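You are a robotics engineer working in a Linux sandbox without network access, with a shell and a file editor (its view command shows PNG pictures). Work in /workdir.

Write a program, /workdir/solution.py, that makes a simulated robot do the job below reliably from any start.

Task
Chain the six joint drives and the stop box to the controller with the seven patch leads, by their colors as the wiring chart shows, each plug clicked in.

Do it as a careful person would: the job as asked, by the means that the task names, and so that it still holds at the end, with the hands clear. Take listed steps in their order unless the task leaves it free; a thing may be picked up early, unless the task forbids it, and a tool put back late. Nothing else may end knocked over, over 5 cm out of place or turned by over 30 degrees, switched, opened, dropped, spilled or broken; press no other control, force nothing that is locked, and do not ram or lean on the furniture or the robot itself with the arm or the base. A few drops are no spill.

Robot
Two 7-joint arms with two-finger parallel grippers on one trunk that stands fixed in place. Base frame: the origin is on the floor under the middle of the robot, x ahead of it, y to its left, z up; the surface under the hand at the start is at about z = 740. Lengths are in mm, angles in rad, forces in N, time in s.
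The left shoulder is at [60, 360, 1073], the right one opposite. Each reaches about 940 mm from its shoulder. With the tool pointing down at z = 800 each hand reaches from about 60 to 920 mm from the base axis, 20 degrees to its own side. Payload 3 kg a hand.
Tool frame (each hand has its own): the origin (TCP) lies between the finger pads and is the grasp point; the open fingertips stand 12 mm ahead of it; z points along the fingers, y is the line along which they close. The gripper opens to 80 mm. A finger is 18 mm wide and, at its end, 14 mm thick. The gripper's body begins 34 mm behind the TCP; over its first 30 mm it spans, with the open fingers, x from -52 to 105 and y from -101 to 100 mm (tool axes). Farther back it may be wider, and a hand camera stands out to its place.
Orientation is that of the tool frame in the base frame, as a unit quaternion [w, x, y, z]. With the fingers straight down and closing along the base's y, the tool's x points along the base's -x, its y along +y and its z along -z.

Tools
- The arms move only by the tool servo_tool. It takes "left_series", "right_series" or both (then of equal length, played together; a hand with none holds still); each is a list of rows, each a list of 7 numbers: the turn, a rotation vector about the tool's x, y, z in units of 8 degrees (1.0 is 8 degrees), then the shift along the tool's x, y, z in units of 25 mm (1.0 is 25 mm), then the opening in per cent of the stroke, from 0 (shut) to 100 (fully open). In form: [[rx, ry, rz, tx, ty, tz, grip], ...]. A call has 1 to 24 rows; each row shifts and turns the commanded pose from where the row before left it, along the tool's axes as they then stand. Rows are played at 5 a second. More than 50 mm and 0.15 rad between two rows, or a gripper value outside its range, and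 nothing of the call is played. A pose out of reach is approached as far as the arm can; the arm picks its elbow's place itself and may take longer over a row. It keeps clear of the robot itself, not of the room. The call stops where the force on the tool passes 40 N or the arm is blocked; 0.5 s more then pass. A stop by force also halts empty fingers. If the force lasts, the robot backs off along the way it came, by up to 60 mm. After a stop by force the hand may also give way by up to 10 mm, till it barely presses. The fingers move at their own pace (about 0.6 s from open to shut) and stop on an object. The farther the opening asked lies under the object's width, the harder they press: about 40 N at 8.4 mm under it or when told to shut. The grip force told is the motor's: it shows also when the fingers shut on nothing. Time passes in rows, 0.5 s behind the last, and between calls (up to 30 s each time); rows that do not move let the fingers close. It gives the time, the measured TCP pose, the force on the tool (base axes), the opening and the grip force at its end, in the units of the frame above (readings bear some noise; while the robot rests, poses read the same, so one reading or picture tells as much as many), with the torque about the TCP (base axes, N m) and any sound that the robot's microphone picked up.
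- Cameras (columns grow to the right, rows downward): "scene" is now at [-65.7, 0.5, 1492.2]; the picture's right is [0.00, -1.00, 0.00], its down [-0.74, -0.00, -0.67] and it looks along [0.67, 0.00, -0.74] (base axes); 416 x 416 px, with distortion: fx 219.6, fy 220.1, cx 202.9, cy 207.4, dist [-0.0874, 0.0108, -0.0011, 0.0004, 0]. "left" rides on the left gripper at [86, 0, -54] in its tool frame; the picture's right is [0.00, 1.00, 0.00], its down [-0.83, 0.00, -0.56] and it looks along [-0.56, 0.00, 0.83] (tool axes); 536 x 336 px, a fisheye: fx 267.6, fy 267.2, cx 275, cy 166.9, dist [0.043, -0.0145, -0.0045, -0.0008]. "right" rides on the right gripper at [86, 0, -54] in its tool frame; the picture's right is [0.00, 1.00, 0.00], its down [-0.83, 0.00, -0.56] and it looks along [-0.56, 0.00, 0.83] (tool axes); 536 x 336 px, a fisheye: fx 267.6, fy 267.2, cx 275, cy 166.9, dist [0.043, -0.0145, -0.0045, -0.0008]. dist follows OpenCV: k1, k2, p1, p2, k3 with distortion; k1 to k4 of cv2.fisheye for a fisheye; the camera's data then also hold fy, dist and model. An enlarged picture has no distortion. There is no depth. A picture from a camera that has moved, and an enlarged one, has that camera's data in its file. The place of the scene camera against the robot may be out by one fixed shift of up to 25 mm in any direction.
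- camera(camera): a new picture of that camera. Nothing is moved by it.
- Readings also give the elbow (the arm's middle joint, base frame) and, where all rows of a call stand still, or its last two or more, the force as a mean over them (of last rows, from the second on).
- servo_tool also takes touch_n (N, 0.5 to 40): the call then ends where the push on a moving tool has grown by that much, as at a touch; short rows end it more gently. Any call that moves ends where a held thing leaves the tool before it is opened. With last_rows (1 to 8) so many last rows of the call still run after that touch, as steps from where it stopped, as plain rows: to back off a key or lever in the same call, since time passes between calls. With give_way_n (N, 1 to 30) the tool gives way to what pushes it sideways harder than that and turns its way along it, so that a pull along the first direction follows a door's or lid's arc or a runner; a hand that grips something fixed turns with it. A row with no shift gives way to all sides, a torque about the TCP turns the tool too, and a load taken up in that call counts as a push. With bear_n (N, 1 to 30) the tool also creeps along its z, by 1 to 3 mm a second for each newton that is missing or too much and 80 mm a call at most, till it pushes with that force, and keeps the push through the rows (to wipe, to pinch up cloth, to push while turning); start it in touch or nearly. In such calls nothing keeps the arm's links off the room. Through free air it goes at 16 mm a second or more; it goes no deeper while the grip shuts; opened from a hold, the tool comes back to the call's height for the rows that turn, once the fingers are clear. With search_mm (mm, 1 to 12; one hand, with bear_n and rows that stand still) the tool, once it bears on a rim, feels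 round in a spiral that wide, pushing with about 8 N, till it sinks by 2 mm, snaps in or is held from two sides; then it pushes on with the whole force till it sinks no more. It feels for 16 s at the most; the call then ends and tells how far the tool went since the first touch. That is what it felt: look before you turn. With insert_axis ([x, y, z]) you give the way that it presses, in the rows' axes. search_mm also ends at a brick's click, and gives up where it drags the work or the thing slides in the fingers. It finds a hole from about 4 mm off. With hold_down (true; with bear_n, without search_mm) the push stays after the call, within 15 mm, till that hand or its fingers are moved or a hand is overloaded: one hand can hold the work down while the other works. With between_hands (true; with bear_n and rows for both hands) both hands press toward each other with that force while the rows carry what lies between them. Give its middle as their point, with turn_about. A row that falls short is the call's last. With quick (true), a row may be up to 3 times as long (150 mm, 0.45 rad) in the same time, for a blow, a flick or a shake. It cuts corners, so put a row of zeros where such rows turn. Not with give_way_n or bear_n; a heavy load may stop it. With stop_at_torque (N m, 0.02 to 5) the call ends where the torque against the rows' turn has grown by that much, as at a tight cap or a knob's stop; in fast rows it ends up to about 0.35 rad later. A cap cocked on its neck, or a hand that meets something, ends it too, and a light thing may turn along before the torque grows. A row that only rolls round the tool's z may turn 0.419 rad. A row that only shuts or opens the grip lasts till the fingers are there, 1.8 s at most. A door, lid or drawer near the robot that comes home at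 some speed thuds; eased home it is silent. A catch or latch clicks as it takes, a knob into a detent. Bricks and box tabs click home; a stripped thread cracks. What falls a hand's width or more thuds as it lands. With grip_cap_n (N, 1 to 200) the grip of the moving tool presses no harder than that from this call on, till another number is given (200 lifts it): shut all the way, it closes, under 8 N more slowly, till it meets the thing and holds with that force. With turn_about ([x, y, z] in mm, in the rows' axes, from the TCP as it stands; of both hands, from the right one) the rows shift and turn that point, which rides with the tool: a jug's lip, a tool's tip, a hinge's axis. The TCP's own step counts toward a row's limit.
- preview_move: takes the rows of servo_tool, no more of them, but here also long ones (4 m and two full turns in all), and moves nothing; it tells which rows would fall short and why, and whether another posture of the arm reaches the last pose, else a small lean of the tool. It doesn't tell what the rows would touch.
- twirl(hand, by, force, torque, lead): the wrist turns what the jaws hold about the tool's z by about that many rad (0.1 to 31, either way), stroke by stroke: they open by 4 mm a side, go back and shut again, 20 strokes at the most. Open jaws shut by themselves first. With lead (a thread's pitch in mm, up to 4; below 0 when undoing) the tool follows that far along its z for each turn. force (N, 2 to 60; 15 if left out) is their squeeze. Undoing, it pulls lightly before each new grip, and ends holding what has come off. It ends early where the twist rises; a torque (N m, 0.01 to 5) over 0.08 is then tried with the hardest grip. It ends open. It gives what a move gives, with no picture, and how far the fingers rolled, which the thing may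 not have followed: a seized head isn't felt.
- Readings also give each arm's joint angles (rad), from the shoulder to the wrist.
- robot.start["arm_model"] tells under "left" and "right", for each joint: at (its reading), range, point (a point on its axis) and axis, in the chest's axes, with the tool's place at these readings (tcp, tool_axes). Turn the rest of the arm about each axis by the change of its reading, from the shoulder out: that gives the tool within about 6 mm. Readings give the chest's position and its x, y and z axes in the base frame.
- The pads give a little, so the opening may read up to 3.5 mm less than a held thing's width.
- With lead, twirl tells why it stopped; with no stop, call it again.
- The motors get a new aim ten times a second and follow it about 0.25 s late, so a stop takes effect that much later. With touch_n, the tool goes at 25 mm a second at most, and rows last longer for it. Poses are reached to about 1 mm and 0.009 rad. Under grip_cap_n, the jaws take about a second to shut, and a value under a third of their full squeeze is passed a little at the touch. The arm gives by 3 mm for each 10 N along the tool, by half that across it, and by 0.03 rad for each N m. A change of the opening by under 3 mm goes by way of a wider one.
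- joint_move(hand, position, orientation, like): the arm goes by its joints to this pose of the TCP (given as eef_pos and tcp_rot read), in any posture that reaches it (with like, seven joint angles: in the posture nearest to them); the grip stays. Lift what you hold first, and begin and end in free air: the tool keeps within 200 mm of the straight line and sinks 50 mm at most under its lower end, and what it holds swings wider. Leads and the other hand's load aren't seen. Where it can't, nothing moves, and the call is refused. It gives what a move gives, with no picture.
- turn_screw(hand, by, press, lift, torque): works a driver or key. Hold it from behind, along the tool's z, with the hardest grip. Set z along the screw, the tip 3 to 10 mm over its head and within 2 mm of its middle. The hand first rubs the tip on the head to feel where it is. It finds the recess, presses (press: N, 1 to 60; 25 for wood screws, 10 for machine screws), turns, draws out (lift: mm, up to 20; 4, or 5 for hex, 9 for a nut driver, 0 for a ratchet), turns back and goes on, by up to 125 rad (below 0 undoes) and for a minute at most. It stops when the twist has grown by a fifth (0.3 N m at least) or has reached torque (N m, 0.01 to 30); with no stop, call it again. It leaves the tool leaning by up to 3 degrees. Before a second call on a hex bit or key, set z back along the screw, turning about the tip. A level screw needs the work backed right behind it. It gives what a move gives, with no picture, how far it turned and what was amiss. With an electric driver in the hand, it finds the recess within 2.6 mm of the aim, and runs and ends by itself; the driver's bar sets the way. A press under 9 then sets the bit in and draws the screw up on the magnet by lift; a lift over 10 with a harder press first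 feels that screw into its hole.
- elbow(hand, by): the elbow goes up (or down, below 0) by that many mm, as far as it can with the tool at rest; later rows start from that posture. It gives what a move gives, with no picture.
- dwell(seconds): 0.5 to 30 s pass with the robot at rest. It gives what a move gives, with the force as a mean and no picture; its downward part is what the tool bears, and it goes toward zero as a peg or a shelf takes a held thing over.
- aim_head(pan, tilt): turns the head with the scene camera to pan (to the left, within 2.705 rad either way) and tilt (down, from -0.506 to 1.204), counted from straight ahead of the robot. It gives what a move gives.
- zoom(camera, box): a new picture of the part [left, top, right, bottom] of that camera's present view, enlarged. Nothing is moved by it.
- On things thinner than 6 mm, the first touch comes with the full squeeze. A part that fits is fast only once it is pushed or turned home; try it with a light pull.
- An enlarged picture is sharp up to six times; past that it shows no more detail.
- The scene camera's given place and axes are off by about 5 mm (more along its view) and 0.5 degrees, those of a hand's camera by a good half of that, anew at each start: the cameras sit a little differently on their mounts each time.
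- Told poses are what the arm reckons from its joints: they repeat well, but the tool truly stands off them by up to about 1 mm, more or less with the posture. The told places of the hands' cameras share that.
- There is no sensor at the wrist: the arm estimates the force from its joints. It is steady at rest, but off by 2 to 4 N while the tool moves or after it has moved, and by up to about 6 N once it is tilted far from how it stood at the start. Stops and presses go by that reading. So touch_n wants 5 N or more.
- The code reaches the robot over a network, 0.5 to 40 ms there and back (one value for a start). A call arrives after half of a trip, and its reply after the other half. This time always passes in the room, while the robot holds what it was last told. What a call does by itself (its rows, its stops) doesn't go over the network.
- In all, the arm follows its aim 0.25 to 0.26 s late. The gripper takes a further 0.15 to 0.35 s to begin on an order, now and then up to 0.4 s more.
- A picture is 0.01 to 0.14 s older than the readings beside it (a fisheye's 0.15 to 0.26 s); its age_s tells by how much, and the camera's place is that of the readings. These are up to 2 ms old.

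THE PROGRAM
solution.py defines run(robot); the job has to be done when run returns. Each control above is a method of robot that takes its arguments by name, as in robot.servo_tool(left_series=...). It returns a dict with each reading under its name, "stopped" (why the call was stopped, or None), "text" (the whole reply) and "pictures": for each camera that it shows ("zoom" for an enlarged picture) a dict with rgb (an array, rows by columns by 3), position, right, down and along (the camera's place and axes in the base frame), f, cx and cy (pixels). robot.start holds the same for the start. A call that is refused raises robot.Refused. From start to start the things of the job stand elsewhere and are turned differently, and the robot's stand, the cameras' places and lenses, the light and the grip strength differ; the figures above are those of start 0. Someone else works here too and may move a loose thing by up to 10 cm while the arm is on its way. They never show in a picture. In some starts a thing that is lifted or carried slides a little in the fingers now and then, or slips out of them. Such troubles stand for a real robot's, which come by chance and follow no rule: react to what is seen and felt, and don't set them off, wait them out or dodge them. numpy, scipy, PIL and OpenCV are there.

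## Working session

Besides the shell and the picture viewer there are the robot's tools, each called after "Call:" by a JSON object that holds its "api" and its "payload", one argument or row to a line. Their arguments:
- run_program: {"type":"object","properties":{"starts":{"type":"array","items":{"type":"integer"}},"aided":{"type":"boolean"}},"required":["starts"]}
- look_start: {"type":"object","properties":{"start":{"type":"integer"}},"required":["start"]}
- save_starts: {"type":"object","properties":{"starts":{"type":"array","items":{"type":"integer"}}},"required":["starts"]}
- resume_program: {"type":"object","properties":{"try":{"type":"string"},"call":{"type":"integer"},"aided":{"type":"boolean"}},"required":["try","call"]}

Start 0 reads:
clock: 0.0
left_eef_pos: [579.0, 387.0, 1087.7]
left_tcp_rot: [0.0, 0.0, 1.0, 0.0]
left_ft_force: [0.0, 0.0, 0.0]
left_wrist_torque: [0.0, 0.0, 0.0]
left_width: 80.1
left_gripper_force: 0.0
left_joint angles: [-0.049, -0.094, -0.002, 2.136, 0.0, 1.1, -0.051]
left_elbow: [112.0, 362.8, 1394.9]
right_eef_pos: [568.4, -205.6, 1095.7]
right_tcp_rot: [0.0, -0.001, 1.0, 0.0]
right_ft_force: [0.0, 0.0, 0.0]
right_wrist_torque: [0.0, 0.0, 0.0]
right_width: 80.1
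right_gripper_force: 0.1
right_joint angles: [0.206, -0.066, 0.086, 2.084, 0.007, 1.126, 0.29]
right_elbow: [117.9, -339.9, 1393.7]
chest position: [-0.2, 0.1, 1073.1]
chest axes: [[1.0, 0.0004, 0.0], [-0.0004, 1.0, 0.0], [0.0, 0.0, 1.0]]
head pan, tilt: [0.005, 0.833]
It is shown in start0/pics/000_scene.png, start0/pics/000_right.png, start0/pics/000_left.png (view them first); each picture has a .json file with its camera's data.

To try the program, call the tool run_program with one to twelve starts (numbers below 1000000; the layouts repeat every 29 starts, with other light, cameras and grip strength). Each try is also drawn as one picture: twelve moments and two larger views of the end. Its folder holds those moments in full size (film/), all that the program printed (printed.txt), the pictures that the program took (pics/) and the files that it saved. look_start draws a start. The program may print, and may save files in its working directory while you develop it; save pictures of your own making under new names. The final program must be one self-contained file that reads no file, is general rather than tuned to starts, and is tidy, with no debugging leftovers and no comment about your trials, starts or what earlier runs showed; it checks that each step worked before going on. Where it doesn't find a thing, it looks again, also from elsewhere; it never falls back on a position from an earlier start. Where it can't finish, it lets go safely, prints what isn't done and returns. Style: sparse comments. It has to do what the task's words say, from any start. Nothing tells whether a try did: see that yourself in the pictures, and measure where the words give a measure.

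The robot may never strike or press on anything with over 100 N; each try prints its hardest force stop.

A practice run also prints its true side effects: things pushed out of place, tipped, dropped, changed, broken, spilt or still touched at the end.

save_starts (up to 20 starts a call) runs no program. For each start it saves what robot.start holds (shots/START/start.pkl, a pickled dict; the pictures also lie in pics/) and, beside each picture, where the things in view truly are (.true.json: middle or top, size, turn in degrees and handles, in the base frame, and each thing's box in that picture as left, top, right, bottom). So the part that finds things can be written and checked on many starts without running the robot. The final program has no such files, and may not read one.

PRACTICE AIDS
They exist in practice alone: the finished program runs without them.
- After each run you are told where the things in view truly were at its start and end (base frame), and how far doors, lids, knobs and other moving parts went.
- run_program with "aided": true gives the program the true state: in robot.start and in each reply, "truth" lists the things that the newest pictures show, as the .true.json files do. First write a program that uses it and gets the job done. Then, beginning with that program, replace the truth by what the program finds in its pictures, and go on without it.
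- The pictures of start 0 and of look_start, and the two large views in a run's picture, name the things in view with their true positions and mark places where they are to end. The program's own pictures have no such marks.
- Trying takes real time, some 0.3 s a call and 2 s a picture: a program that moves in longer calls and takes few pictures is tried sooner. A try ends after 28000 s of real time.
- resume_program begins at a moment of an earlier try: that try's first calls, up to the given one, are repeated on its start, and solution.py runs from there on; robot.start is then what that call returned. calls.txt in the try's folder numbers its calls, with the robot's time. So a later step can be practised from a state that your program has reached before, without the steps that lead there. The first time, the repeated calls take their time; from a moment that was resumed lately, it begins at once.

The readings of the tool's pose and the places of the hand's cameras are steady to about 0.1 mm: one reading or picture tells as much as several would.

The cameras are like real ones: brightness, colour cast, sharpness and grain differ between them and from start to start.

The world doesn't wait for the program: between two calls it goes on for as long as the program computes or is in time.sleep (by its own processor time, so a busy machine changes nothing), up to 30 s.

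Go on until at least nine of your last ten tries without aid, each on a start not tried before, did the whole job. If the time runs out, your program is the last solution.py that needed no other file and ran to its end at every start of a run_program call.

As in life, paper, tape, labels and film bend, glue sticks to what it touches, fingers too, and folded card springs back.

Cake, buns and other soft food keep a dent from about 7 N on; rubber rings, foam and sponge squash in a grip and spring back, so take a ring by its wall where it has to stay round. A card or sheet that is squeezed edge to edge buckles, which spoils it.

```bash
cd /workdir; ls -laR . | head -50; cat start0/pics/*.json; nproc; free -g; python3 -c "import cv2, numpy, scipy; print(cv2.__version__, numpy.__version__, scipy.__version__)"; pip list 2>/dev/null
```

```text
.:
total 16
drwxr-xr-x  4 agent agent 4096 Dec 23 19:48 .
drwxr-xr-x 22 root  root  4096 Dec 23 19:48 ..
drwxr-xr-x  2 agent agent 4096 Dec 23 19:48 pics
drwxr-xr-x  3 agent agent 4096 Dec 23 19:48 start0

./pics:
total 8
drwxr-xr-x 2 agent agent 4096 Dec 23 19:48 .
drwxr-xr-x 4 agent agent 4096 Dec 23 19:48 ..

./start0:
total 12
drwxr-xr-x 3 agent agent 4096 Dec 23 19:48 .
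drwxr-xr-x 4 agent agent 4096 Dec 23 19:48 ..
drwxr-xr-x 2 agent agent 4096 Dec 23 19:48 pics

./start0/pics:
total 856
drwxr-xr-x 2 agent agent   4096 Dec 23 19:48 .
drwxr-xr-x 3 agent agent   4096 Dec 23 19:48 ..
-rw-r--r-- 1 agent agent    269 Jan  1  1970 000_left.json
-rw-r--r-- 1 agent agent 274120 Jan  1  1970 000_left.png
-rw-r--r-- 1 agent agent    271 Jan  1  1970 000_right.json
-rw-r--r-- 1 agent agent 289073 Jan  1  1970 000_right.png
-rw-r--r-- 1 agent agent    270 Jan  1  1970 000_scene.json
-rw-r--r-- 1 agent agent 290751 Jan  1  1970 000_scene.png
{"position": [492.2, 387.2, 1141.6], "right": [-0.001, 1.0, 0.0007], "down": [0.8267, 0.0005, 0.5627], "along": [0.5627, 0.0012, -0.8267], "f": 267.6, "cx": 275.0, "cy": 166.9, "fy": 267.2, "dist": [0.043, -0.0145, -0.0045, -0.0008], "model": "fisheye", "age_s": 0.245}{"position": [481.3, -206.2, 1149.8], "right": [-0.0014, 1.0, 0.0006], "down": [0.8266, 0.0008, 0.5628], "along": [0.5628, 0.0012, -0.8266], "f": 267.6, "cx": 275.0, "cy": 166.9, "fy": 267.2, "dist": [0.043, -0.0145, -0.0045, -0.0008], "model": "fisheye", "age_s": 0.211}{"position": [-65.7, 0.5, 1492.2], "right": [0.0048, -1.0, 0.0], "down": [-0.7392, -0.0036, -0.6735], "along": [0.6735, 0.0032, -0.7392], "f": 219.6, "cx": 202.9, "cy": 207.4, "fy": 220.1, "dist": [-0.0874, 0.0108, -0.0011, 0.0004, 0], "model": "radial", "age_s": 0.086}2
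               total        used        free      shared  buff/cache   available
Mem:               3           0           3           0           0           3
Swap:              0           0           0
4.12.0 2.3.5 1.16.1
```

View /workdir/start0/pics/000_scene.png

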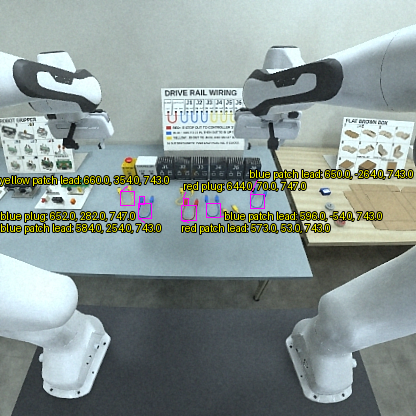

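View /workdir/start0/pics/000_right.png

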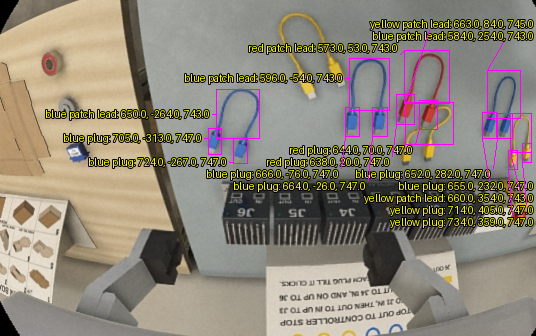

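View /workdir/start0/pics/000_left.png

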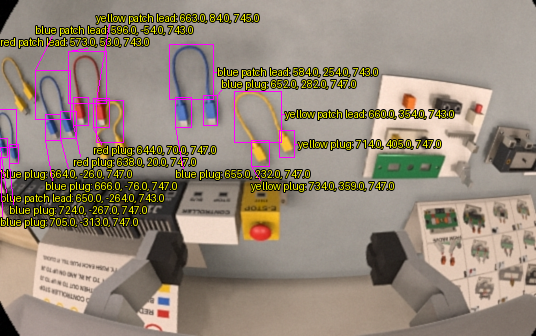

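Call:
{"api": "save_starts", "payload": {
  "starts": [0,1,2,3,4,5,6,7,8,9,10,11,12,13,14,15,16,17,18,19]
}}

```text
shots/0: start.pkl, pics/000_scene.true.json, pics/000_right.true.json, pics/000_left.true.json
shots/1: start.pkl, pics/000_scene.true.json, pics/000_right.true.json, pics/000_left.true.json
shots/2: start.pkl, pics/000_scene.true.json, pics/000_right.true.json, pics/000_left.true.json
shots/3: start.pkl, pics/000_scene.true.json, pics/000_right.true.json, pics/000_left.true.json
shots/4: start.pkl, pics/000_scene.true.json, pics/000_right.true.json, pics/000_left.true.json
shots/5: start.pkl, pics/000_scene.true.json, pics/000_right.true.json, pics/000_left.true.json
shots/6: start.pkl, pics/000_scene.true.json, pics/000_right.true.json, pics/000_left.true.json
shots/7: start.pkl, pics/000_scene.true.json, pics/000_right.true.json, pics/000_left.true.json
shots/8: start.pkl, pics/000_scene.true.json, pics/000_right.true.json, pics/000_left.true.json
shots/9: start.pkl, pics/000_scene.true.json, pics/000_right.true.json, pics/000_left.true.json
shots/10: start.pkl, pics/000_scene.true.json, pics/000_right.true.json, pics/000_left.true.json
shots/11: start.pkl, pics/000_scene.true.json, pics/000_right.true.json, pics/000_left.true.json
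shots/12: start.pkl, pics/000_scene.true.json, pics/000_right.true.json, pics/000_left.true.json
shots/13: start.pkl, pics/000_scene.true.json, pics/000_right.true.json, pics/000_left.true.json
shots/14: start.pkl, pics/000_scene.true.json, pics/000_right.true.json, pics/000_left.true.json
shots/15: start.pkl, pics/000_scene.true.json, pics/000_right.true.json, pics/000_left.true.json
shots/16: start.pkl, pics/000_scene.true.json, pics/000_right.true.json, pics/000_left.true.json
shots/17: start.pkl, pics/000_scene.true.json, pics/000_right.true.json, pics/000_left.true.json
shots/18: start.pkl, pics/000_scene.true.json, pics/000_right.true.json, pics/000_left.true.json
shots/19: start.pkl, pics/000_scene.true.json, pics/000_right.true.json, pics/000_left.true.json
```

Call:
{"api": "save_starts", "payload": {
  "starts": [20,21,22,23,24,25,26,27,28]
}}

```text
shots/20: start.pkl, pics/000_scene.true.json, pics/000_right.true.json, pics/000_left.true.json
shots/21: start.pkl, pics/000_scene.true.json, pics/000_right.true.json, pics/000_left.true.json
shots/22: start.pkl, pics/000_scene.true.json, pics/000_right.true.json, pics/000_left.true.json
shots/23: start.pkl, pics/000_scene.true.json, pics/000_right.true.json, pics/000_left.true.json
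shots/24: start.pkl, pics/000_scene.true.json, pics/000_right.true.json, pics/000_left.true.json
shots/25: start.pkl, pics/000_scene.true.json, pics/000_right.true.json, pics/000_left.true.json
shots/26: start.pkl, pics/000_scene.true.json, pics/000_right.true.json, pics/000_left.true.json
shots/27: start.pkl, pics/000_scene.true.json, pics/000_right.true.json, pics/000_left.true.json
shots/28: start.pkl, pics/000_scene.true.json, pics/000_right.true.json, pics/000_left.true.json
```

```bash
cd /workdir; ls shots/0 shots/0/pics; for c in scene left right; do echo $c; python3 -c "
import json
d=json.load(open('shots/0/pics/000_$c.true.json'))
print(type(d))
if isinstance(d,dict):
    for k,v in d.items():
        if isinstance(v,list):
            print(k)
            for x in v: print('  ',x)
        else: print(k,v)
else:
    for x in d: print(x)
"; done; python3 -c "
import pickle
d=pickle.load(open('shots/0/start.pkl','rb'))
for k,v in d.items():
    if k=='pictures':
        for c,p in v.items(): print(c,{a:(b if a!='rgb' else b.shape) for a,b in p.items()})
    else: print(k,repr(v)[:1500])
"
```

```text
shots/0:
pics
start.pkl

shots/0/pics:
000_left.json
000_left.png
000_left.true.json
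000_right.json
000_right.png
000_right.true.json
000_scene.json
000_scene.png
000_scene.true.json
scene
<class 'dict'>
time_s 0.0
things
   {'name': 'red patch lead', 'centre': [573.0, 53.0, 743.0], 'corners': [[543.0, 36.0, 742.0], [614.0, 23.0, 747.0], [621.0, 73.0, 747.0], [549.0, 77.0, 742.0]], 'top_z': 747.0, 'box': [181, 205, 196, 220]}
   {'name': 'red plug', 'centre': [644.0, 70.0, 747.0], 'size': [16.0, 14.0, 52.0], 'yaw': -97.0, 'tilt': 90, 'foot_top_z': [740.0, 754.0], 'box': [183, 198, 188, 205]}
   {'name': 'red plug', 'centre': [638.0, 20.0, 747.0], 'size': [16.0, 14.0, 52.0], 'yaw': -97.0, 'tilt': 90, 'foot_top_z': [740.0, 754.0]}
   {'name': 'blue patch lead', 'centre': [584.0, 254.0, 743.0], 'corners': [[552.0, 270.0, 742.0], [555.0, 236.0, 742.0], [631.0, 231.0, 747.0], [628.0, 281.0, 747.0]], 'top_z': 747.0, 'box': [138, 203, 151, 218]}
   {'name': 'blue plug', 'centre': [652.0, 282.0, 747.0], 'size': [16.0, 14.0, 52.0], 'yaw': -87.0, 'tilt': 90, 'foot_top_z': [740.0, 754.0], 'box': [139, 196, 144, 204]}
   {'name': 'blue plug', 'centre': [655.0, 232.0, 747.0], 'size': [16.0, 14.0, 52.0], 'yaw': -87.0, 'tilt': 90, 'foot_top_z': [740.0, 754.0]}
   {'name': 'blue patch lead', 'centre': [596.0, -54.0, 743.0], 'corners': [[564.0, -38.0, 742.0], [566.0, -72.0, 742.0], [642.0, -77.0, 747.0], [640.0, -27.0, 747.0]], 'top_z': 747.0, 'box': [206, 203, 220, 217]}
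   {'name': 'blue plug', 'centre': [664.0, -26.0, 747.0], 'size': [16.0, 14.0, 52.0], 'yaw': -87.0, 'tilt': 90, 'foot_top_z': [740.0, 754.0]}
   {'name': 'blue plug', 'centre': [666.0, -76.0, 747.0], 'size': [16.0, 14.0, 52.0], 'yaw': -87.0, 'tilt': 90, 'foot_top_z': [740.0, 754.0]}
   {'name': 'blue patch lead', 'centre': [650.0, -264.0, 743.0], 'corners': [[616.0, -269.0, 742.0], [683.0, -304.0, 747.0], [702.0, -258.0, 747.0], [628.0, -237.0, 742.0]], 'top_z': 747.0, 'box': [250, 194, 264, 208]}
   {'name': 'blue plug', 'centre': [724.0, -267.0, 747.0], 'size': [16.0, 14.0, 52.0], 'yaw': -112.0, 'tilt': 90, 'foot_top_z': [740.0, 754.0]}
   {'name': 'blue plug', 'centre': [705.0, -313.0, 747.0], 'size': [16.0, 14.0, 52.0], 'yaw': -112.0, 'tilt': 90, 'foot_top_z': [740.0, 754.0]}
   {'name': 'yellow patch lead', 'centre': [660.0, 354.0, 743.0], 'corners': [[627.0, 357.0, 742.0], [638.0, 324.0, 742.0], [712.0, 349.0, 747.0], [692.0, 395.0, 747.0]], 'top_z': 747.0, 'box': [120, 191, 134, 205]}
   {'name': 'yellow plug', 'centre': [714.0, 405.0, 747.0], 'size': [16.0, 14.0, 52.0], 'yaw': -66.0, 'tilt': 90, 'foot_top_z': [740.0, 754.0]}
   {'name': 'yellow plug', 'centre': [734.0, 359.0, 747.0], 'size': [16.0, 14.0, 52.0], 'yaw': -66.0, 'tilt': 90, 'foot_top_z': [740.0, 754.0]}
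   {'name': 'yellow patch lead', 'centre': [663.0, 84.0, 745.0], 'corners': [[628.0, 96.0, 746.0], [705.0, 41.0, 747.0], [705.0, 41.0, 747.0], [638.0, 116.0, 749.0]], 'top_z': 749.0}
left
<class 'dict'>
time_s 0.0
things
   {'name': 'red patch lead', 'centre': [573.0, 53.0, 743.0], 'corners': [[543.0, 36.0, 742.0], [614.0, 23.0, 747.0], [621.0, 73.0, 747.0], [549.0, 77.0, 742.0]], 'top_z': 747.0, 'box': [68, 51, 106, 103]}
   {'name': 'red plug', 'centre': [644.0, 70.0, 747.0], 'size': [16.0, 14.0, 52.0], 'yaw': -97.0, 'tilt': 90, 'foot_top_z': [740.0, 754.0], 'box': [93, 98, 109, 127]}
   {'name': 'red plug', 'centre': [638.0, 20.0, 747.0], 'size': [16.0, 14.0, 52.0], 'yaw': -97.0, 'tilt': 90, 'foot_top_z': [740.0, 754.0], 'box': [73, 97, 88, 125]}
   {'name': 'blue patch lead', 'centre': [584.0, 254.0, 743.0], 'corners': [[552.0, 270.0, 742.0], [555.0, 236.0, 742.0], [631.0, 231.0, 747.0], [628.0, 281.0, 747.0]], 'top_z': 747.0, 'box': [169, 44, 213, 99]}
   {'name': 'blue plug', 'centre': [652.0, 282.0, 747.0], 'size': [16.0, 14.0, 52.0], 'yaw': -87.0, 'tilt': 90, 'foot_top_z': [740.0, 754.0], 'box': [203, 95, 217, 125]}
   {'name': 'blue plug', 'centre': [655.0, 232.0, 747.0], 'size': [16.0, 14.0, 52.0], 'yaw': -87.0, 'tilt': 90, 'foot_top_z': [740.0, 754.0], 'box': [175, 97, 191, 127]}
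   {'name': 'blue patch lead', 'centre': [596.0, -54.0, 743.0], 'corners': [[564.0, -38.0, 742.0], [566.0, -72.0, 742.0], [642.0, -77.0, 747.0], [640.0, -27.0, 747.0]], 'top_z': 747.0, 'box': [35, 70, 70, 119]}
   {'name': 'blue plug', 'centre': [664.0, -26.0, 747.0], 'size': [16.0, 14.0, 52.0], 'yaw': -87.0, 'tilt': 90, 'foot_top_z': [740.0, 754.0], 'box': [60, 111, 76, 138]}
   {'name': 'blue plug', 'centre': [666.0, -76.0, 747.0], 'size': [16.0, 14.0, 52.0], 'yaw': -87.0, 'tilt': 90, 'foot_top_z': [740.0, 754.0], 'box': [45, 114, 60, 140]}
   {'name': 'blue patch lead', 'centre': [650.0, -264.0, 743.0], 'corners': [[616.0, -269.0, 742.0], [683.0, -304.0, 747.0], [702.0, -258.0, 747.0], [628.0, -237.0, 742.0]], 'top_z': 747.0, 'box': [-4, 109, 16, 147]}
   {'name': 'blue plug', 'centre': [724.0, -267.0, 747.0], 'size': [16.0, 14.0, 52.0], 'yaw': -112.0, 'tilt': 90, 'foot_top_z': [740.0, 754.0], 'box': [9, 144, 18, 163]}
   {'name': 'blue plug', 'centre': [705.0, -313.0, 747.0], 'size': [16.0, 14.0, 52.0], 'yaw': -112.0, 'tilt': 90, 'foot_top_z': [740.0, 754.0], 'box': [-2, 138, 7, 157]}
   {'name': 'yellow patch lead', 'centre': [660.0, 354.0, 743.0], 'corners': [[627.0, 357.0, 742.0], [638.0, 324.0, 742.0], [712.0, 349.0, 747.0], [692.0, 395.0, 747.0]], 'top_z': 747.0, 'box': [234, 91, 281, 142]}
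   {'name': 'yellow plug', 'centre': [714.0, 405.0, 747.0], 'size': [16.0, 14.0, 52.0], 'yaw': -66.0, 'tilt': 90, 'foot_top_z': [740.0, 754.0], 'box': [279, 130, 294, 157]}
   {'name': 'yellow plug', 'centre': [734.0, 359.0, 747.0], 'size': [16.0, 14.0, 52.0], 'yaw': -66.0, 'tilt': 90, 'foot_top_z': [740.0, 754.0], 'box': [251, 140, 269, 166]}
   {'name': 'yellow patch lead', 'centre': [663.0, 84.0, 745.0], 'corners': [[628.0, 96.0, 746.0], [705.0, 41.0, 747.0], [705.0, 41.0, 747.0], [638.0, 116.0, 749.0]], 'top_z': 749.0, 'box': [96, 100, 123, 142]}
right
<class 'dict'>
time_s 0.0
things
   {'name': 'red patch lead', 'centre': [573.0, 53.0, 743.0], 'corners': [[543.0, 36.0, 742.0], [614.0, 23.0, 747.0], [621.0, 73.0, 747.0], [549.0, 77.0, 742.0]], 'top_z': 747.0, 'box': [404, 50, 449, 103]}
   {'name': 'red plug', 'centre': [644.0, 70.0, 747.0], 'size': [16.0, 14.0, 52.0], 'yaw': -97.0, 'tilt': 90, 'foot_top_z': [740.0, 754.0], 'box': [419, 100, 437, 129]}
   {'name': 'red plug', 'centre': [638.0, 20.0, 747.0], 'size': [16.0, 14.0, 52.0], 'yaw': -97.0, 'tilt': 90, 'foot_top_z': [740.0, 754.0], 'box': [396, 94, 414, 124]}
   {'name': 'blue patch lead', 'centre': [584.0, 254.0, 743.0], 'corners': [[552.0, 270.0, 742.0], [555.0, 236.0, 742.0], [631.0, 231.0, 747.0], [628.0, 281.0, 747.0]], 'top_z': 747.0, 'box': [487, 70, 520, 118]}
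   {'name': 'blue plug', 'centre': [652.0, 282.0, 747.0], 'size': [16.0, 14.0, 52.0], 'yaw': -87.0, 'tilt': 90, 'foot_top_z': [740.0, 754.0], 'box': [497, 113, 512, 138]}
   {'name': 'blue plug', 'centre': [655.0, 232.0, 747.0], 'size': [16.0, 14.0, 52.0], 'yaw': -87.0, 'tilt': 90, 'foot_top_z': [740.0, 754.0], 'box': [482, 112, 496, 138]}
   {'name': 'blue patch lead', 'centre': [596.0, -54.0, 743.0], 'corners': [[564.0, -38.0, 742.0], [566.0, -72.0, 742.0], [642.0, -77.0, 747.0], [640.0, -27.0, 747.0]], 'top_z': 747.0, 'box': [349, 58, 389, 110]}
   {'name': 'blue plug', 'centre': [664.0, -26.0, 747.0], 'size': [16.0, 14.0, 52.0], 'yaw': -87.0, 'tilt': 90, 'foot_top_z': [740.0, 754.0], 'box': [372, 107, 387, 136]}
   {'name': 'blue plug', 'centre': [666.0, -76.0, 747.0], 'size': [16.0, 14.0, 52.0], 'yaw': -87.0, 'tilt': 90, 'foot_top_z': [740.0, 754.0], 'box': [345, 107, 359, 136]}
   {'name': 'blue patch lead', 'centre': [650.0, -264.0, 743.0], 'corners': [[616.0, -269.0, 742.0], [683.0, -304.0, 747.0], [702.0, -258.0, 747.0], [628.0, -237.0, 742.0]], 'top_z': 747.0, 'box': [216, 89, 259, 138]}
   {'name': 'blue plug', 'centre': [724.0, -267.0, 747.0], 'size': [16.0, 14.0, 52.0], 'yaw': -112.0, 'tilt': 90, 'foot_top_z': [740.0, 754.0], 'box': [233, 138, 247, 163]}
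   {'name': 'blue plug', 'centre': [705.0, -313.0, 747.0], 'size': [16.0, 14.0, 52.0], 'yaw': -112.0, 'tilt': 90, 'foot_top_z': [740.0, 754.0], 'box': [208, 128, 221, 154]}
   {'name': 'yellow patch lead', 'centre': [660.0, 354.0, 743.0], 'corners': [[627.0, 357.0, 742.0], [638.0, 324.0, 742.0], [712.0, 349.0, 747.0], [692.0, 395.0, 747.0]], 'top_z': 747.0, 'box': [510, 113, 531, 152]}
   {'name': 'yellow plug', 'centre': [714.0, 405.0, 747.0], 'size': [16.0, 14.0, 52.0], 'yaw': -66.0, 'tilt': 90, 'foot_top_z': [740.0, 754.0], 'box': [522, 143, 531, 162]}
   {'name': 'yellow plug', 'centre': [734.0, 359.0, 747.0], 'size': [16.0, 14.0, 52.0], 'yaw': -66.0, 'tilt': 90, 'foot_top_z': [740.0, 754.0], 'box': [508, 150, 517, 169]}
   {'name': 'yellow patch lead', 'centre': [663.0, 84.0, 745.0], 'corners': [[628.0, 96.0, 746.0], [705.0, 41.0, 747.0], [705.0, 41.0, 747.0], [638.0, 116.0, 749.0]], 'top_z': 749.0, 'box': [405, 102, 453, 144]}
stopped None
text 'clock: 0.0\nleft_eef_pos: [579.0, 387.0, 1087.7]\nleft_tcp_rot: [0.0, 0.0, 1.0, 0.0]\nleft_ft_force: [0.0, 0.0, 0.0]\nleft_wrist_torque: [0.0, 0.0, 0.0]\nleft_width: 80.1\nleft_gripper_force: 0.0\nleft_joint angles: [-0.049, -0.094, -0.002, 2.136, 0.0, 1.1, -0.051]\nleft_elbow: [112.0, 362.8, 1394.9]\nright_eef_pos: [568.4, -205.6, 1095.7]\nright_tcp_rot: [0.0, -0.001, 1.0, 0.0]\nright_ft_force: [0.0, 0.0, 0.0]\nright_wrist_torque: [0.0, 0.0, 0.0]\nright_width: 80.1\nright_gripper_force: 0.1\nright_joint angles: [0.206, -0.066, 0.086, 2.084, 0.007, 1.126, 0.29]\nright_elbow: [117.9, -339.9, 1393.7]\nchest position: [-0.2, 0.1, 1073.1]\nchest axes: [[1.0, 0.0004, 0.0], [-0.0004, 1.0, 0.0], [0.0, 0.0, 1.0]]\nhead pan, tilt: [0.005, 0.833]'
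clock 0.0
left_eef_pos [579.0, 387.0, 1087.7]
left_tcp_rot [0.0, 0.0, 1.0, 0.0]
left_ft_force [0.0, 0.0, 0.0]
left_wrist_torque [0.0, 0.0, 0.0]
left_width 80.1
left_gripper_force 0.0
left_joint angles [-0.049, -0.094, -0.002, 2.136, 0.0, 1.1, -0.051]
left_elbow [112.0, 362.8, 1394.9]
right_eef_pos [568.4, -205.6, 1095.7]
right_tcp_rot [0.0, -0.001, 1.0, 0.0]
right_ft_force [0.0, 0.0, 0.0]
right_wrist_torque [0.0, 0.0, 0.0]
right_width 80.1
right_gripper_force 0.1
right_joint angles [0.206, -0.066, 0.086, 2.084, 0.007, 1.126, 0.29]
right_elbow [117.9, -339.9, 1393.7]
chest position [-0.2, 0.1, 1073.1]
chest axes [[1.0, 0.0004, 0.0], [-0.0004, 1.0, 0.0], [0.0, 0.0, 1.0]]
head pan, tilt [0.005, 0.833]
scene {'position': array([-6.5700e+01,  5.0000e-01,  1.4922e+03]), 'right': array([ 0.0048, -1.    ,  0.    ]), 'down': array([-0.7392, -0.0036, -0.6735]), 'along': array([ 0.6735,  0.0032, -0.7392]), 'f': 219.6, 'cx': 202.9, 'cy': 207.4, 'fy': 220.1, 'dist': array([-0.0874,  0.0108, -0.0011,  0.0004,  0.    ]), 'model': 'radial', 'age_s': 0.086, 'rgb': (416, 416, 3)}
right {'position': array([ 481.3, -206.2, 1149.8]), 'right': array([-1.4e-03,  1.0e+00,  6.0e-04]), 'down': array([8.266e-01, 8.000e-04, 5.628e-01]), 'along': array([ 0.5628,  0.0012, -0.8266]), 'f': 267.6, 'cx': 275.0, 'cy': 166.9, 'fy': 267.2, 'dist': array([ 0.043 , -0.0145, -0.0045, -0.0008]), 'model': 'fisheye', 'age_s': 0.211, 'rgb': (336, 536, 3)}
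left {'position': array([ 492.2,  387.2, 1141.6]), 'right': array([-1.e-03,  1.e+00,  7.e-04]), 'down': array([8.267e-01, 5.000e-04, 5.627e-01]), 'along': array([ 0.5627,  0.0012, -0.8267]), 'f': 267.6, 'cx': 275.0, 'cy': 166.9, 'fy': 267.2, 'dist': array([ 0.043 , -0.0145, -0.0045, -0.0008]), 'model': 'fisheye', 'age_s': 0.245, 'rgb': (336, 536, 3)}
arm_model {'left': {'at': [-0.04939, -0.09477, -0.00192, 2.13663, -0.00017, 1.10008, -0.05096], 'range': [[-2.86234, 2.86234], [-1.72788, 1.72788], [-2.86234, 2.86234], [0.10472, 3.03687], [-2.86234, 2.86234], [-0.57596, 3.12414], [-3.64774, 2.07694]], 'point': [[60.0, 360.0, 0.0], [60.0, 360.0, 0.0], [30.1, 358.5, 314.6], [112.1, 362.7, 322.4], [491.3, 382.2, 221.6], [491.3, 382.2, 221.6], [579.1, 386.8, 114.6]], 'axis': [[0.0, 0.0, -1.0], [-0.0494, 0.9988, 0.0], [0.0946, 0.0047, -0.9955], [-0.0514, 0.9987, -0.0002], [-0.8899, -0.0457, 0.4538], [-0.0513, 0.9987, 0.0], [0.0003, 0.0, 1.0]], 'slides': [False, False, False, False, False, False, False], 'tcp': [579.1, 386.8, 14.6], 'tool_axes': [[-1.0, -0.0003, 0.0003], [-0.0003, 1.0, 0.0], [-0.0003, 0.0, -1.0]]}, 'right': {'at': [0.20647, -0.06667, 0.08639, 2.08322, 0.00628, 1.12486, 0.28938], 'range': [[-2.86234, 2.86234], [-1.72788, 1.72788], [-2.86234, 2.86234], [0.10472, 3.03687], [-2.86234, 2.86234], [-0.57596, 3.12414], [-3.64774, 2.07694]], 'point': [[60.0, -360.0, 0.0], [60.0, -360.0, 0.0], [39.4, -364.3, 315.3], [118.2, -340.5, 320.8], [484.1, -230.8, 229.6], [484.1, -230.8, 229.6], [568.5, -205.7, 122.6]], 'axis': [[0.0, 0.0, 1.0], [-0.205, 0.9788, 0.0], [-0.0652, -0.0137, 0.9978], [-0.2885, 0.9575, -0.0057], [0.8646, 0.2579, -0.4313], [-0.2859, 0.9583, -0.0001], [0.0, -0.0001, -1.0]], 'slides': [False, False, False, False, False, False, False], 'tcp': [568.5, -205.7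, 22.6], 'tool_axes': [[-1.0, -0.0006, 0.0], [-0.0006, 1.0, -0.
```

```bash
cd /workdir; cat > /tmp/m.py <<'E'
import cv2, numpy as np, json
for g in range(2):
    ims=[]
    for s in range(g*15,min(29,g*15+15)):
        im=cv2.imread(f'shots/{s}/pics/000_scene.png')[60:300,48:368]
        im=cv2.resize(im,None,fx=1.25,fy=1.25)
        cv2.putText(im,str(s),(5,20),0,0.7,(0,0,255),2)
        ims.append(im)
    while len(ims)%5: ims.append(ims[0]*0)
    cv2.imwrite(f'/tmp/m{g}.png',np.vstack([np.hstack(ims[i:i+5]) for i in range(0,len(ims),5)]))
names=set()
for s in range(29):
    T={}
    for c in ['scene','left','right']:
        for t in json.load(open(f'shots/{s}/pics/000_{c}.true.json'))['things']:
            T[(t['name'],tuple(t.get('centre',[])))]=t
            names.add(t['name'])
    print(s,[(k[0].split()[0][0],[int(v) for v in k[1]]) for k in T if 'lead' in k[0]])
print(names)
E
python3 /tmp/m.py
```

```text
0 [('r', [573, 53, 743]), ('b', [584, 254, 743]), ('b', [596, -54, 743]), ('b', [650, -264, 743]), ('y', [660, 354, 743]), ('y', [663, 84, 745])]
1 [('r', [638, 10, 743]), ('b', [581, 234, 744]), ('b', [687, -146, 743]), ('b', [663, -281, 743]), ('y', [651, 232, 743]), ('y', [675, 146, 743])]
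2 [('r', [600, -41, 743]), ('b', [603, 174, 743]), ('b', [572, -133, 744]), ('b', [624, -306, 743]), ('y', [659, 258, 743]), ('y', [677, 20, 743])]
3 [('r', [629, -150, 743]), ('b', [633, -6, 743]), ('b', [523, -206, 743]), ('b', [569, -376, 743]), ('y', [543, 199, 743]), ('y', [633, 85, 743])]
4 [('r', [616, -93, 743]), ('b', [545, 118, 743]), ('b', [563, -195, 743]), ('b', [621, -365, 743]), ('y', [641, 227, 743]), ('y', [659, 89, 743])]
5 [('r', [590, -96, 743]), ('b', [677, 130, 743]), ('b', [590, -196, 743]), ('b', [661, -382, 743]), ('y', [577, 220, 743]), ('y', [597, 14, 743])]
6 [('r', [647, -122, 752]), ('b', [676, 63, 743]), ('b', [678, -259, 743]), ('b', [647, -390, 743]), ('y', [666, 165, 743]), ('y', [547, -85, 743])]
7 [('r', [677, -222, 743]), ('b', [584, 61, 743]), ('b', [602, -235, 743]), ('b', [668, -501, 743]), ('y', [694, 70, 744]), ('y', [616, -127, 743])]
8 [('r', [607, -53, 743]), ('b', [619, 148, 743]), ('b', [578, -127, 743]), ('b', [538, -374, 743]), ('y', [609, 285, 743]), ('y', [525, 62, 743])]
9 [('r', [634, -75, 743]), ('b', [623, 84, 743]), ('b', [628, -267, 743]), ('b', [623, -430, 743]), ('y', [544, 187, 743]), ('y', [525, -50, 743])]
10 [('r', [680, -85, 743]), ('b', [647, 65, 743]), ('b', [597, -259, 743]), ('b', [644, -455, 743]), ('y', [676, 165, 743]), ('y', [574, -32, 743])]
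11 [('r', [615, -116, 743]), ('b', [685, 117, 743]), ('b', [680, -207, 743]), ('b', [685, -477, 743]), ('y', [645, 236, 743]), ('y', [589, 42, 743])]
12 [('r', [631, -120, 743]), ('b', [503, 86, 743]), ('b', [520, -144, 743]), ('b', [627, -450, 743]), ('y', [541, 252, 743]), ('y', [615, 21, 743])]
13 [('r', [680, -53, 743]), ('b', [552, 235, 743]), ('b', [576, -113, 743]), ('b', [662, -362, 743]), ('y', [647, 292, 743]), ('y', [675, 139, 743])]
14 [('r', [628, -193, 743]), ('b', [493, 36, 743]), ('b', [542, -280, 743]), ('b', [513, -412, 743]), ('y', [575, 212, 743]), ('y', [599, -9, 744])]
15 [('r', [656, -74, 743]), ('b', [608, 94, 743]), ('b', [607, -203, 743]), ('b', [637, -406, 743]), ('y', [608, 226, 743]), ('y', [558, 22, 743])]
16 [('r', [610, -13, 743]), ('b', [496, 229, 743]), ('b', [508, -107, 743]), ('b', [557, -307, 743]), ('y', [556, 318, 743]), ('y', [601, 103, 743])]
17 [('r', [543, -84, 743]), ('b', [494, 88, 743]), ('b', [638, -134, 745]), ('b', [597, -389, 743]), ('y', [604, 129, 743]), ('y', [587, -7, 743])]
18 [('r', [601, -80, 743]), ('b', [637, 105, 743]), ('b', [634, -187, 743]), ('b', [628, -421, 743]), ('y', [528, 286, 743]), ('y', [518, 92, 743])]
19 [('r', [635, -53, 743]), ('b', [594, 138, 743]), ('b', [687, -206, 743]), ('b', [698, -457, 743]), ('y', [657, 246, 743]), ('y', [575, 53, 743])]
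20 [('r', [629, 50, 743]), ('b', [548, 186, 743]), ('b', [635, -204, 743]), ('b', [614, -354, 743]), ('y', [564, 317, 743]), ('y', [543, 111, 743])]
21 [('r', [562, 44, 743]), ('b', [579, 282, 743]), ('b', [628, -30, 743]), ('b', [671, -205, 743]), ('y', [592, 417, 743]), ('y', [666, 142, 743])]
22 [('r', [673, 13, 743]), ('b', [549, 224, 743]), ('b', [561, -119, 743]), ('b', [582, -270, 743]), ('y', [563, 293, 743]), ('y', [668, 155, 743])]
23 [('r', [625, -6, 743]), ('b', [524, 192, 743]), ('b', [608, -111, 743]), ('b', [496, -308, 743]), ('y', [623, 275, 743]), ('y', [613, 149, 745])]
24 [('r', [522, 17, 743]), ('b', [615, 240, 743]), ('b', [624, -117, 743]), ('b', [568, -297, 763]), ('y', [519, 320, 743]), ('y', [582, 116, 743])]
25 [('r', [563, -160, 743]), ('b', [503, 48, 743]), ('b', [510, -254, 743]), ('b', [563, -506, 743]), ('y', [582, 109, 743]), ('y', [536, -14, 743])]
26 [('r', [581, -54, 743]), ('b', [563, 171, 743]), ('b', [592, -137, 743]), ('b', [628, -343, 743]), ('y', [578, 287, 743]), ('y', [685, 7, 743])]
27 [('r', [622, 76, 743]), ('b', [524, 268, 743]), ('b', [513, -50, 743]), ('b', [577, -214, 745]), ('y', [526, 391, 743]), ('y', [549, 140, 743])]
28 [('r', [579, -122, 743]), ('b', [547, 20, 743]), ('b', [604, -216, 743]), ('b', [565, -424, 743]), ('y', [676, 191, 743]), ('y', [663, 80, 743])]
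{'red plug', 'yellow patch lead', 'blue plug', 'blue patch lead', 'red patch lead', 'yellow plug'}
```

View /tmp/m0.png

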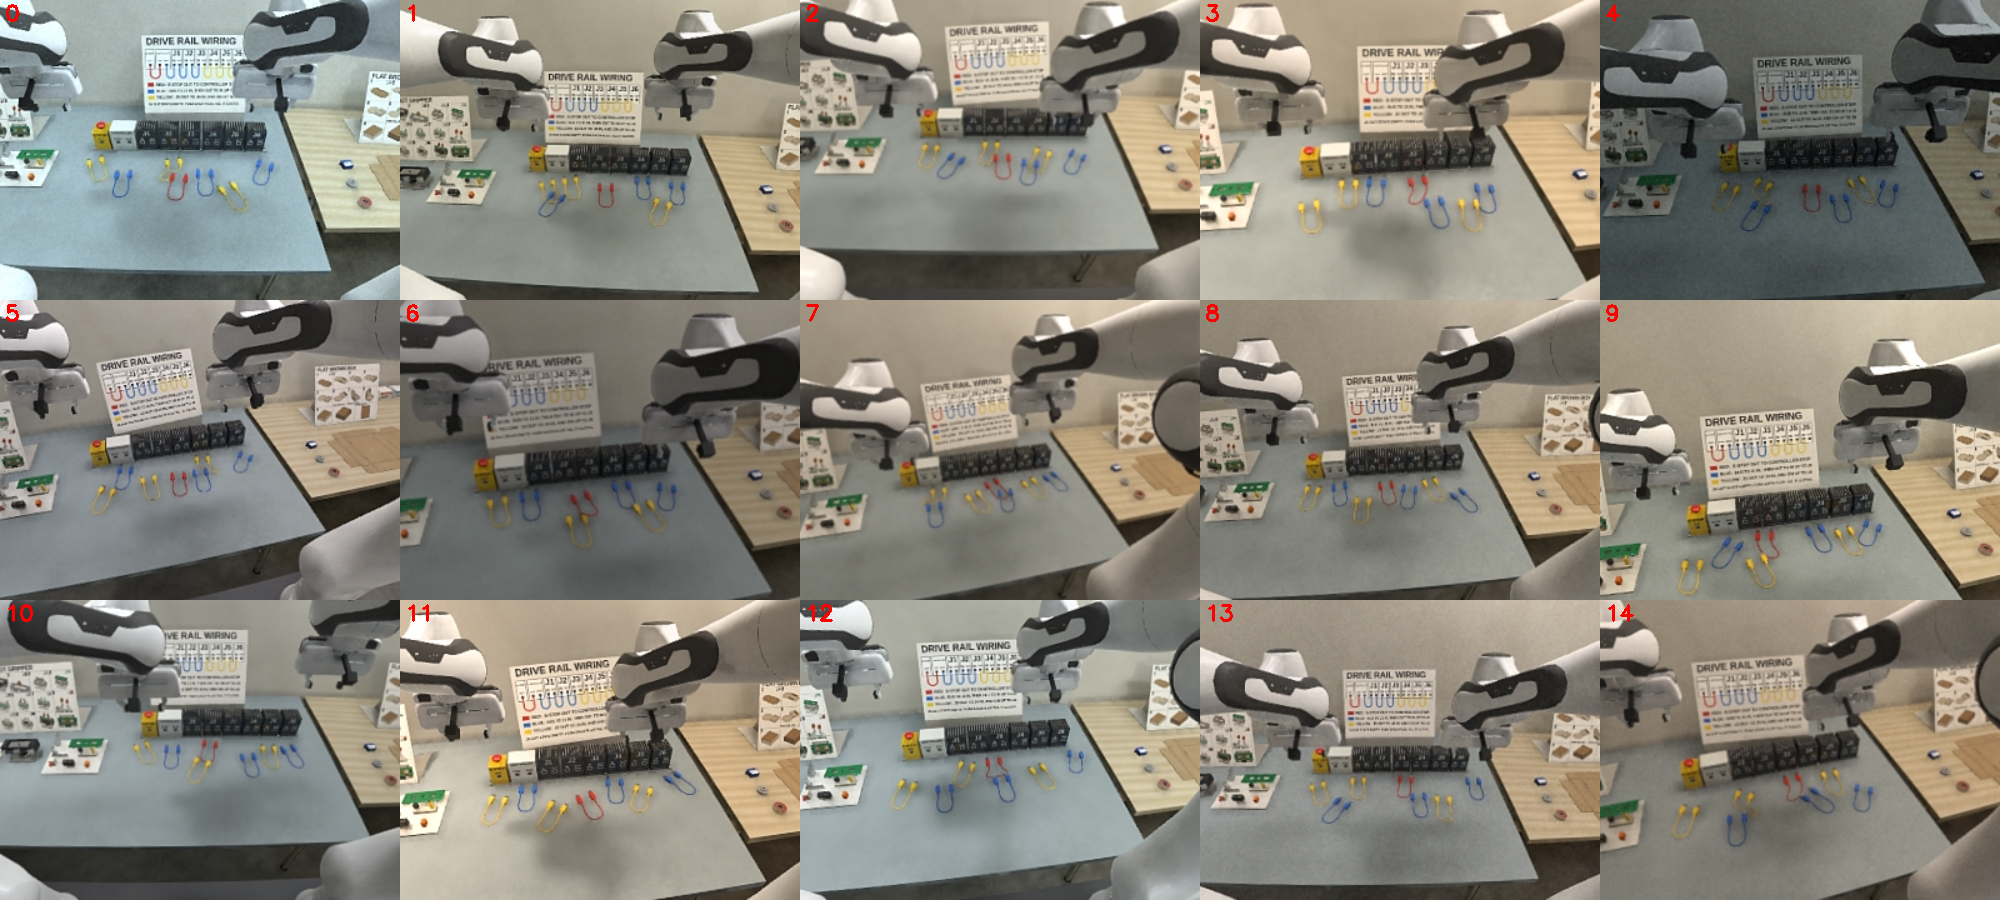

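View /tmp/m1.png

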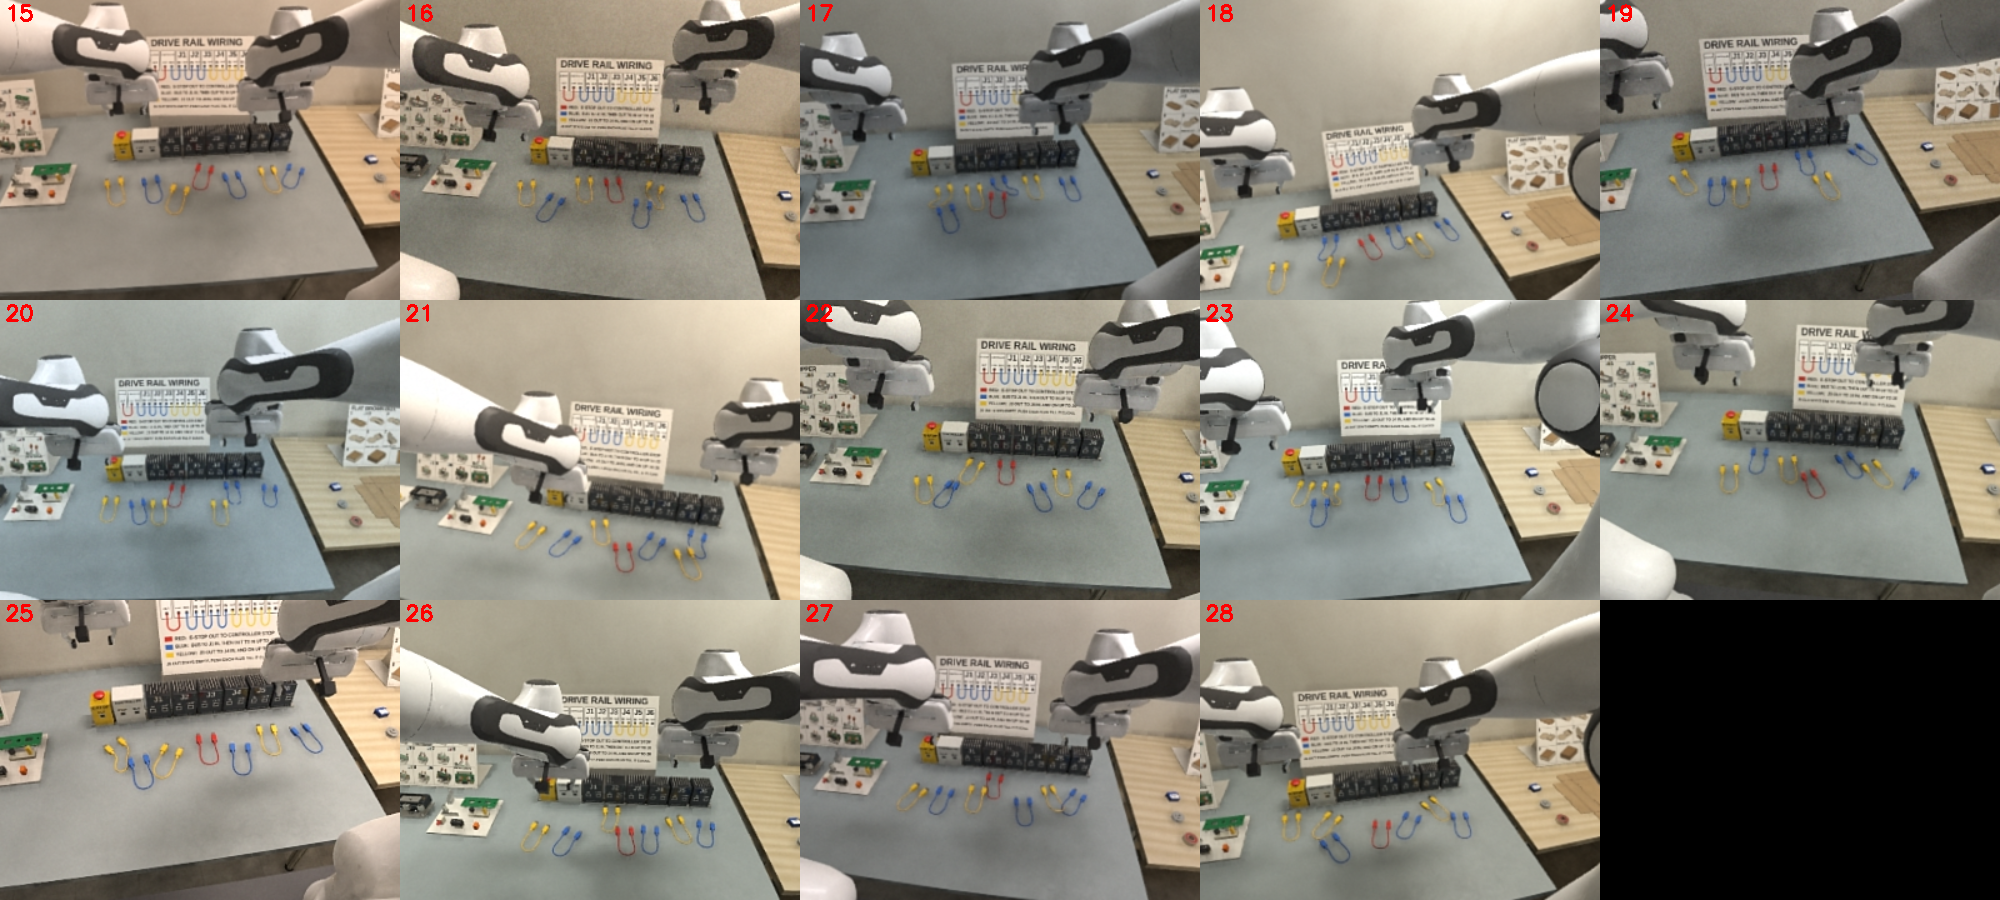

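```bash
cd /workdir; mkdir -p dev; cat > dev/base.py <<'E'
import numpy as np, cv2
from scipy.spatial.transform import Rotation as Rot

def pose(r, h):
    q = r[h + '_tcp_rot']
    return np.array(r[h + '_eef_pos'], float), Rot.from_quat([q[1], q[2], q[3], q[0]]).as_matrix()

def toolR(yaw, pitch=0.0):
    """yaw: heading; pitch>0: fingers lean forward (toward heading)."""
    D = np.diag([-1., 1, -1])
    return Rot.from_euler('z', yaw).as_matrix() @ Rot.from_euler('y', -pitch).as_matrix() @ D

class B:
    def __init__(s, robot):
        s.robot = robot; s.r = robot.start
        s.cmd = {h: pose(s.r, h) for h in ('left', 'right')}
        s.g = {'left': 100, 'right': 100}
    def rows(s, h, p, R, g, step=45, n=None):
        p0, R0 = s.cmd[h]
        rv = Rot.from_matrix(R0.T @ R).as_rotvec()
        if n is None:
            n = max(1, int(np.ceil(max(np.linalg.norm(p - p0) / step, np.linalg.norm(rv) / 0.14))))
        out = []
        for i in range(n):
            Ri = R0 @ Rot.from_rotvec(rv * i / n).as_matrix()
            out.append(list(rv / n / np.radians(8)) + list(Ri.T @ (p - p0) / n / 25) + [g])
        return out
    def move(s, h, p, R=None, g=None, step=45, n=None, **kw):
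        p = np.array(p, float)
        R = s.cmd[h][1] if R is None else R
        g = s.g[h] if g is None else g
        rows = s.rows(h, p, R, g, step, n)
        for i in range(0, len(rows), 24):
            s.r = s.robot.servo_tool(**{h + '_series': [[float(v) for v in x] for x in rows[i:i + 24]]}, **kw)
        s.g[h] = g
        s.cmd[h] = (p, R)
        pm, Rm = pose(s.r, h)
        print(h, 'to', p.round(1), 'err', (pm - p).round(1), Rot.from_matrix(R.T @ Rm).as_rotvec().round(3), 'F', s.r[h + '_ft_force'], 'w', s.r[h + '_width'], 'stop', s.r['stopped'], 'pics', list(s.r.get('pictures', {})), 't', s.r['clock'])
        if s.r['stopped']: s.cmd[h] = (pm, Rm)
        return s.r
E
cat dev/base.py > solution.py; cat >> solution.py <<'E'

def run(robot):
    b = B(robot)
    r = robot.zoom(camera='scene', box=[155, 80, 255, 160])
    print(r['text']); print({k: v for k, v in r['pictures']['zoom'].items() if k != 'rgb'}, r['pictures']['zoom']['rgb'].shape, list(r['pictures']))
    r = robot.zoom(camera='scene', box=[110, 140, 280, 240])
    r = b.move('left', [640, 230, 860], toolR(0, 0.3))
    print(r['text'])
    r = robot.zoom(camera='left', box=[150, 60, 400, 260])
    print(r['text']); print({k: v for k, v in r['pictures']['zoom'].items() if k != 'rgb'}, r['pictures']['zoom']['rgb'].shape, list(r['pictures']))
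    r = b.move('right', [640, -120, 860], toolR(0, 0.3))
    r = robot.zoom(camera='right', box=[150, 60, 400, 260])
    r = b.move('left', [660, 250, 800], toolR(0, 0.0))
    r = robot.zoom(camera='left', box=[150, 60, 400, 260])
    r = robot.camera(camera='left')
    print(r['text'])
E
```

```text
(no output)
```

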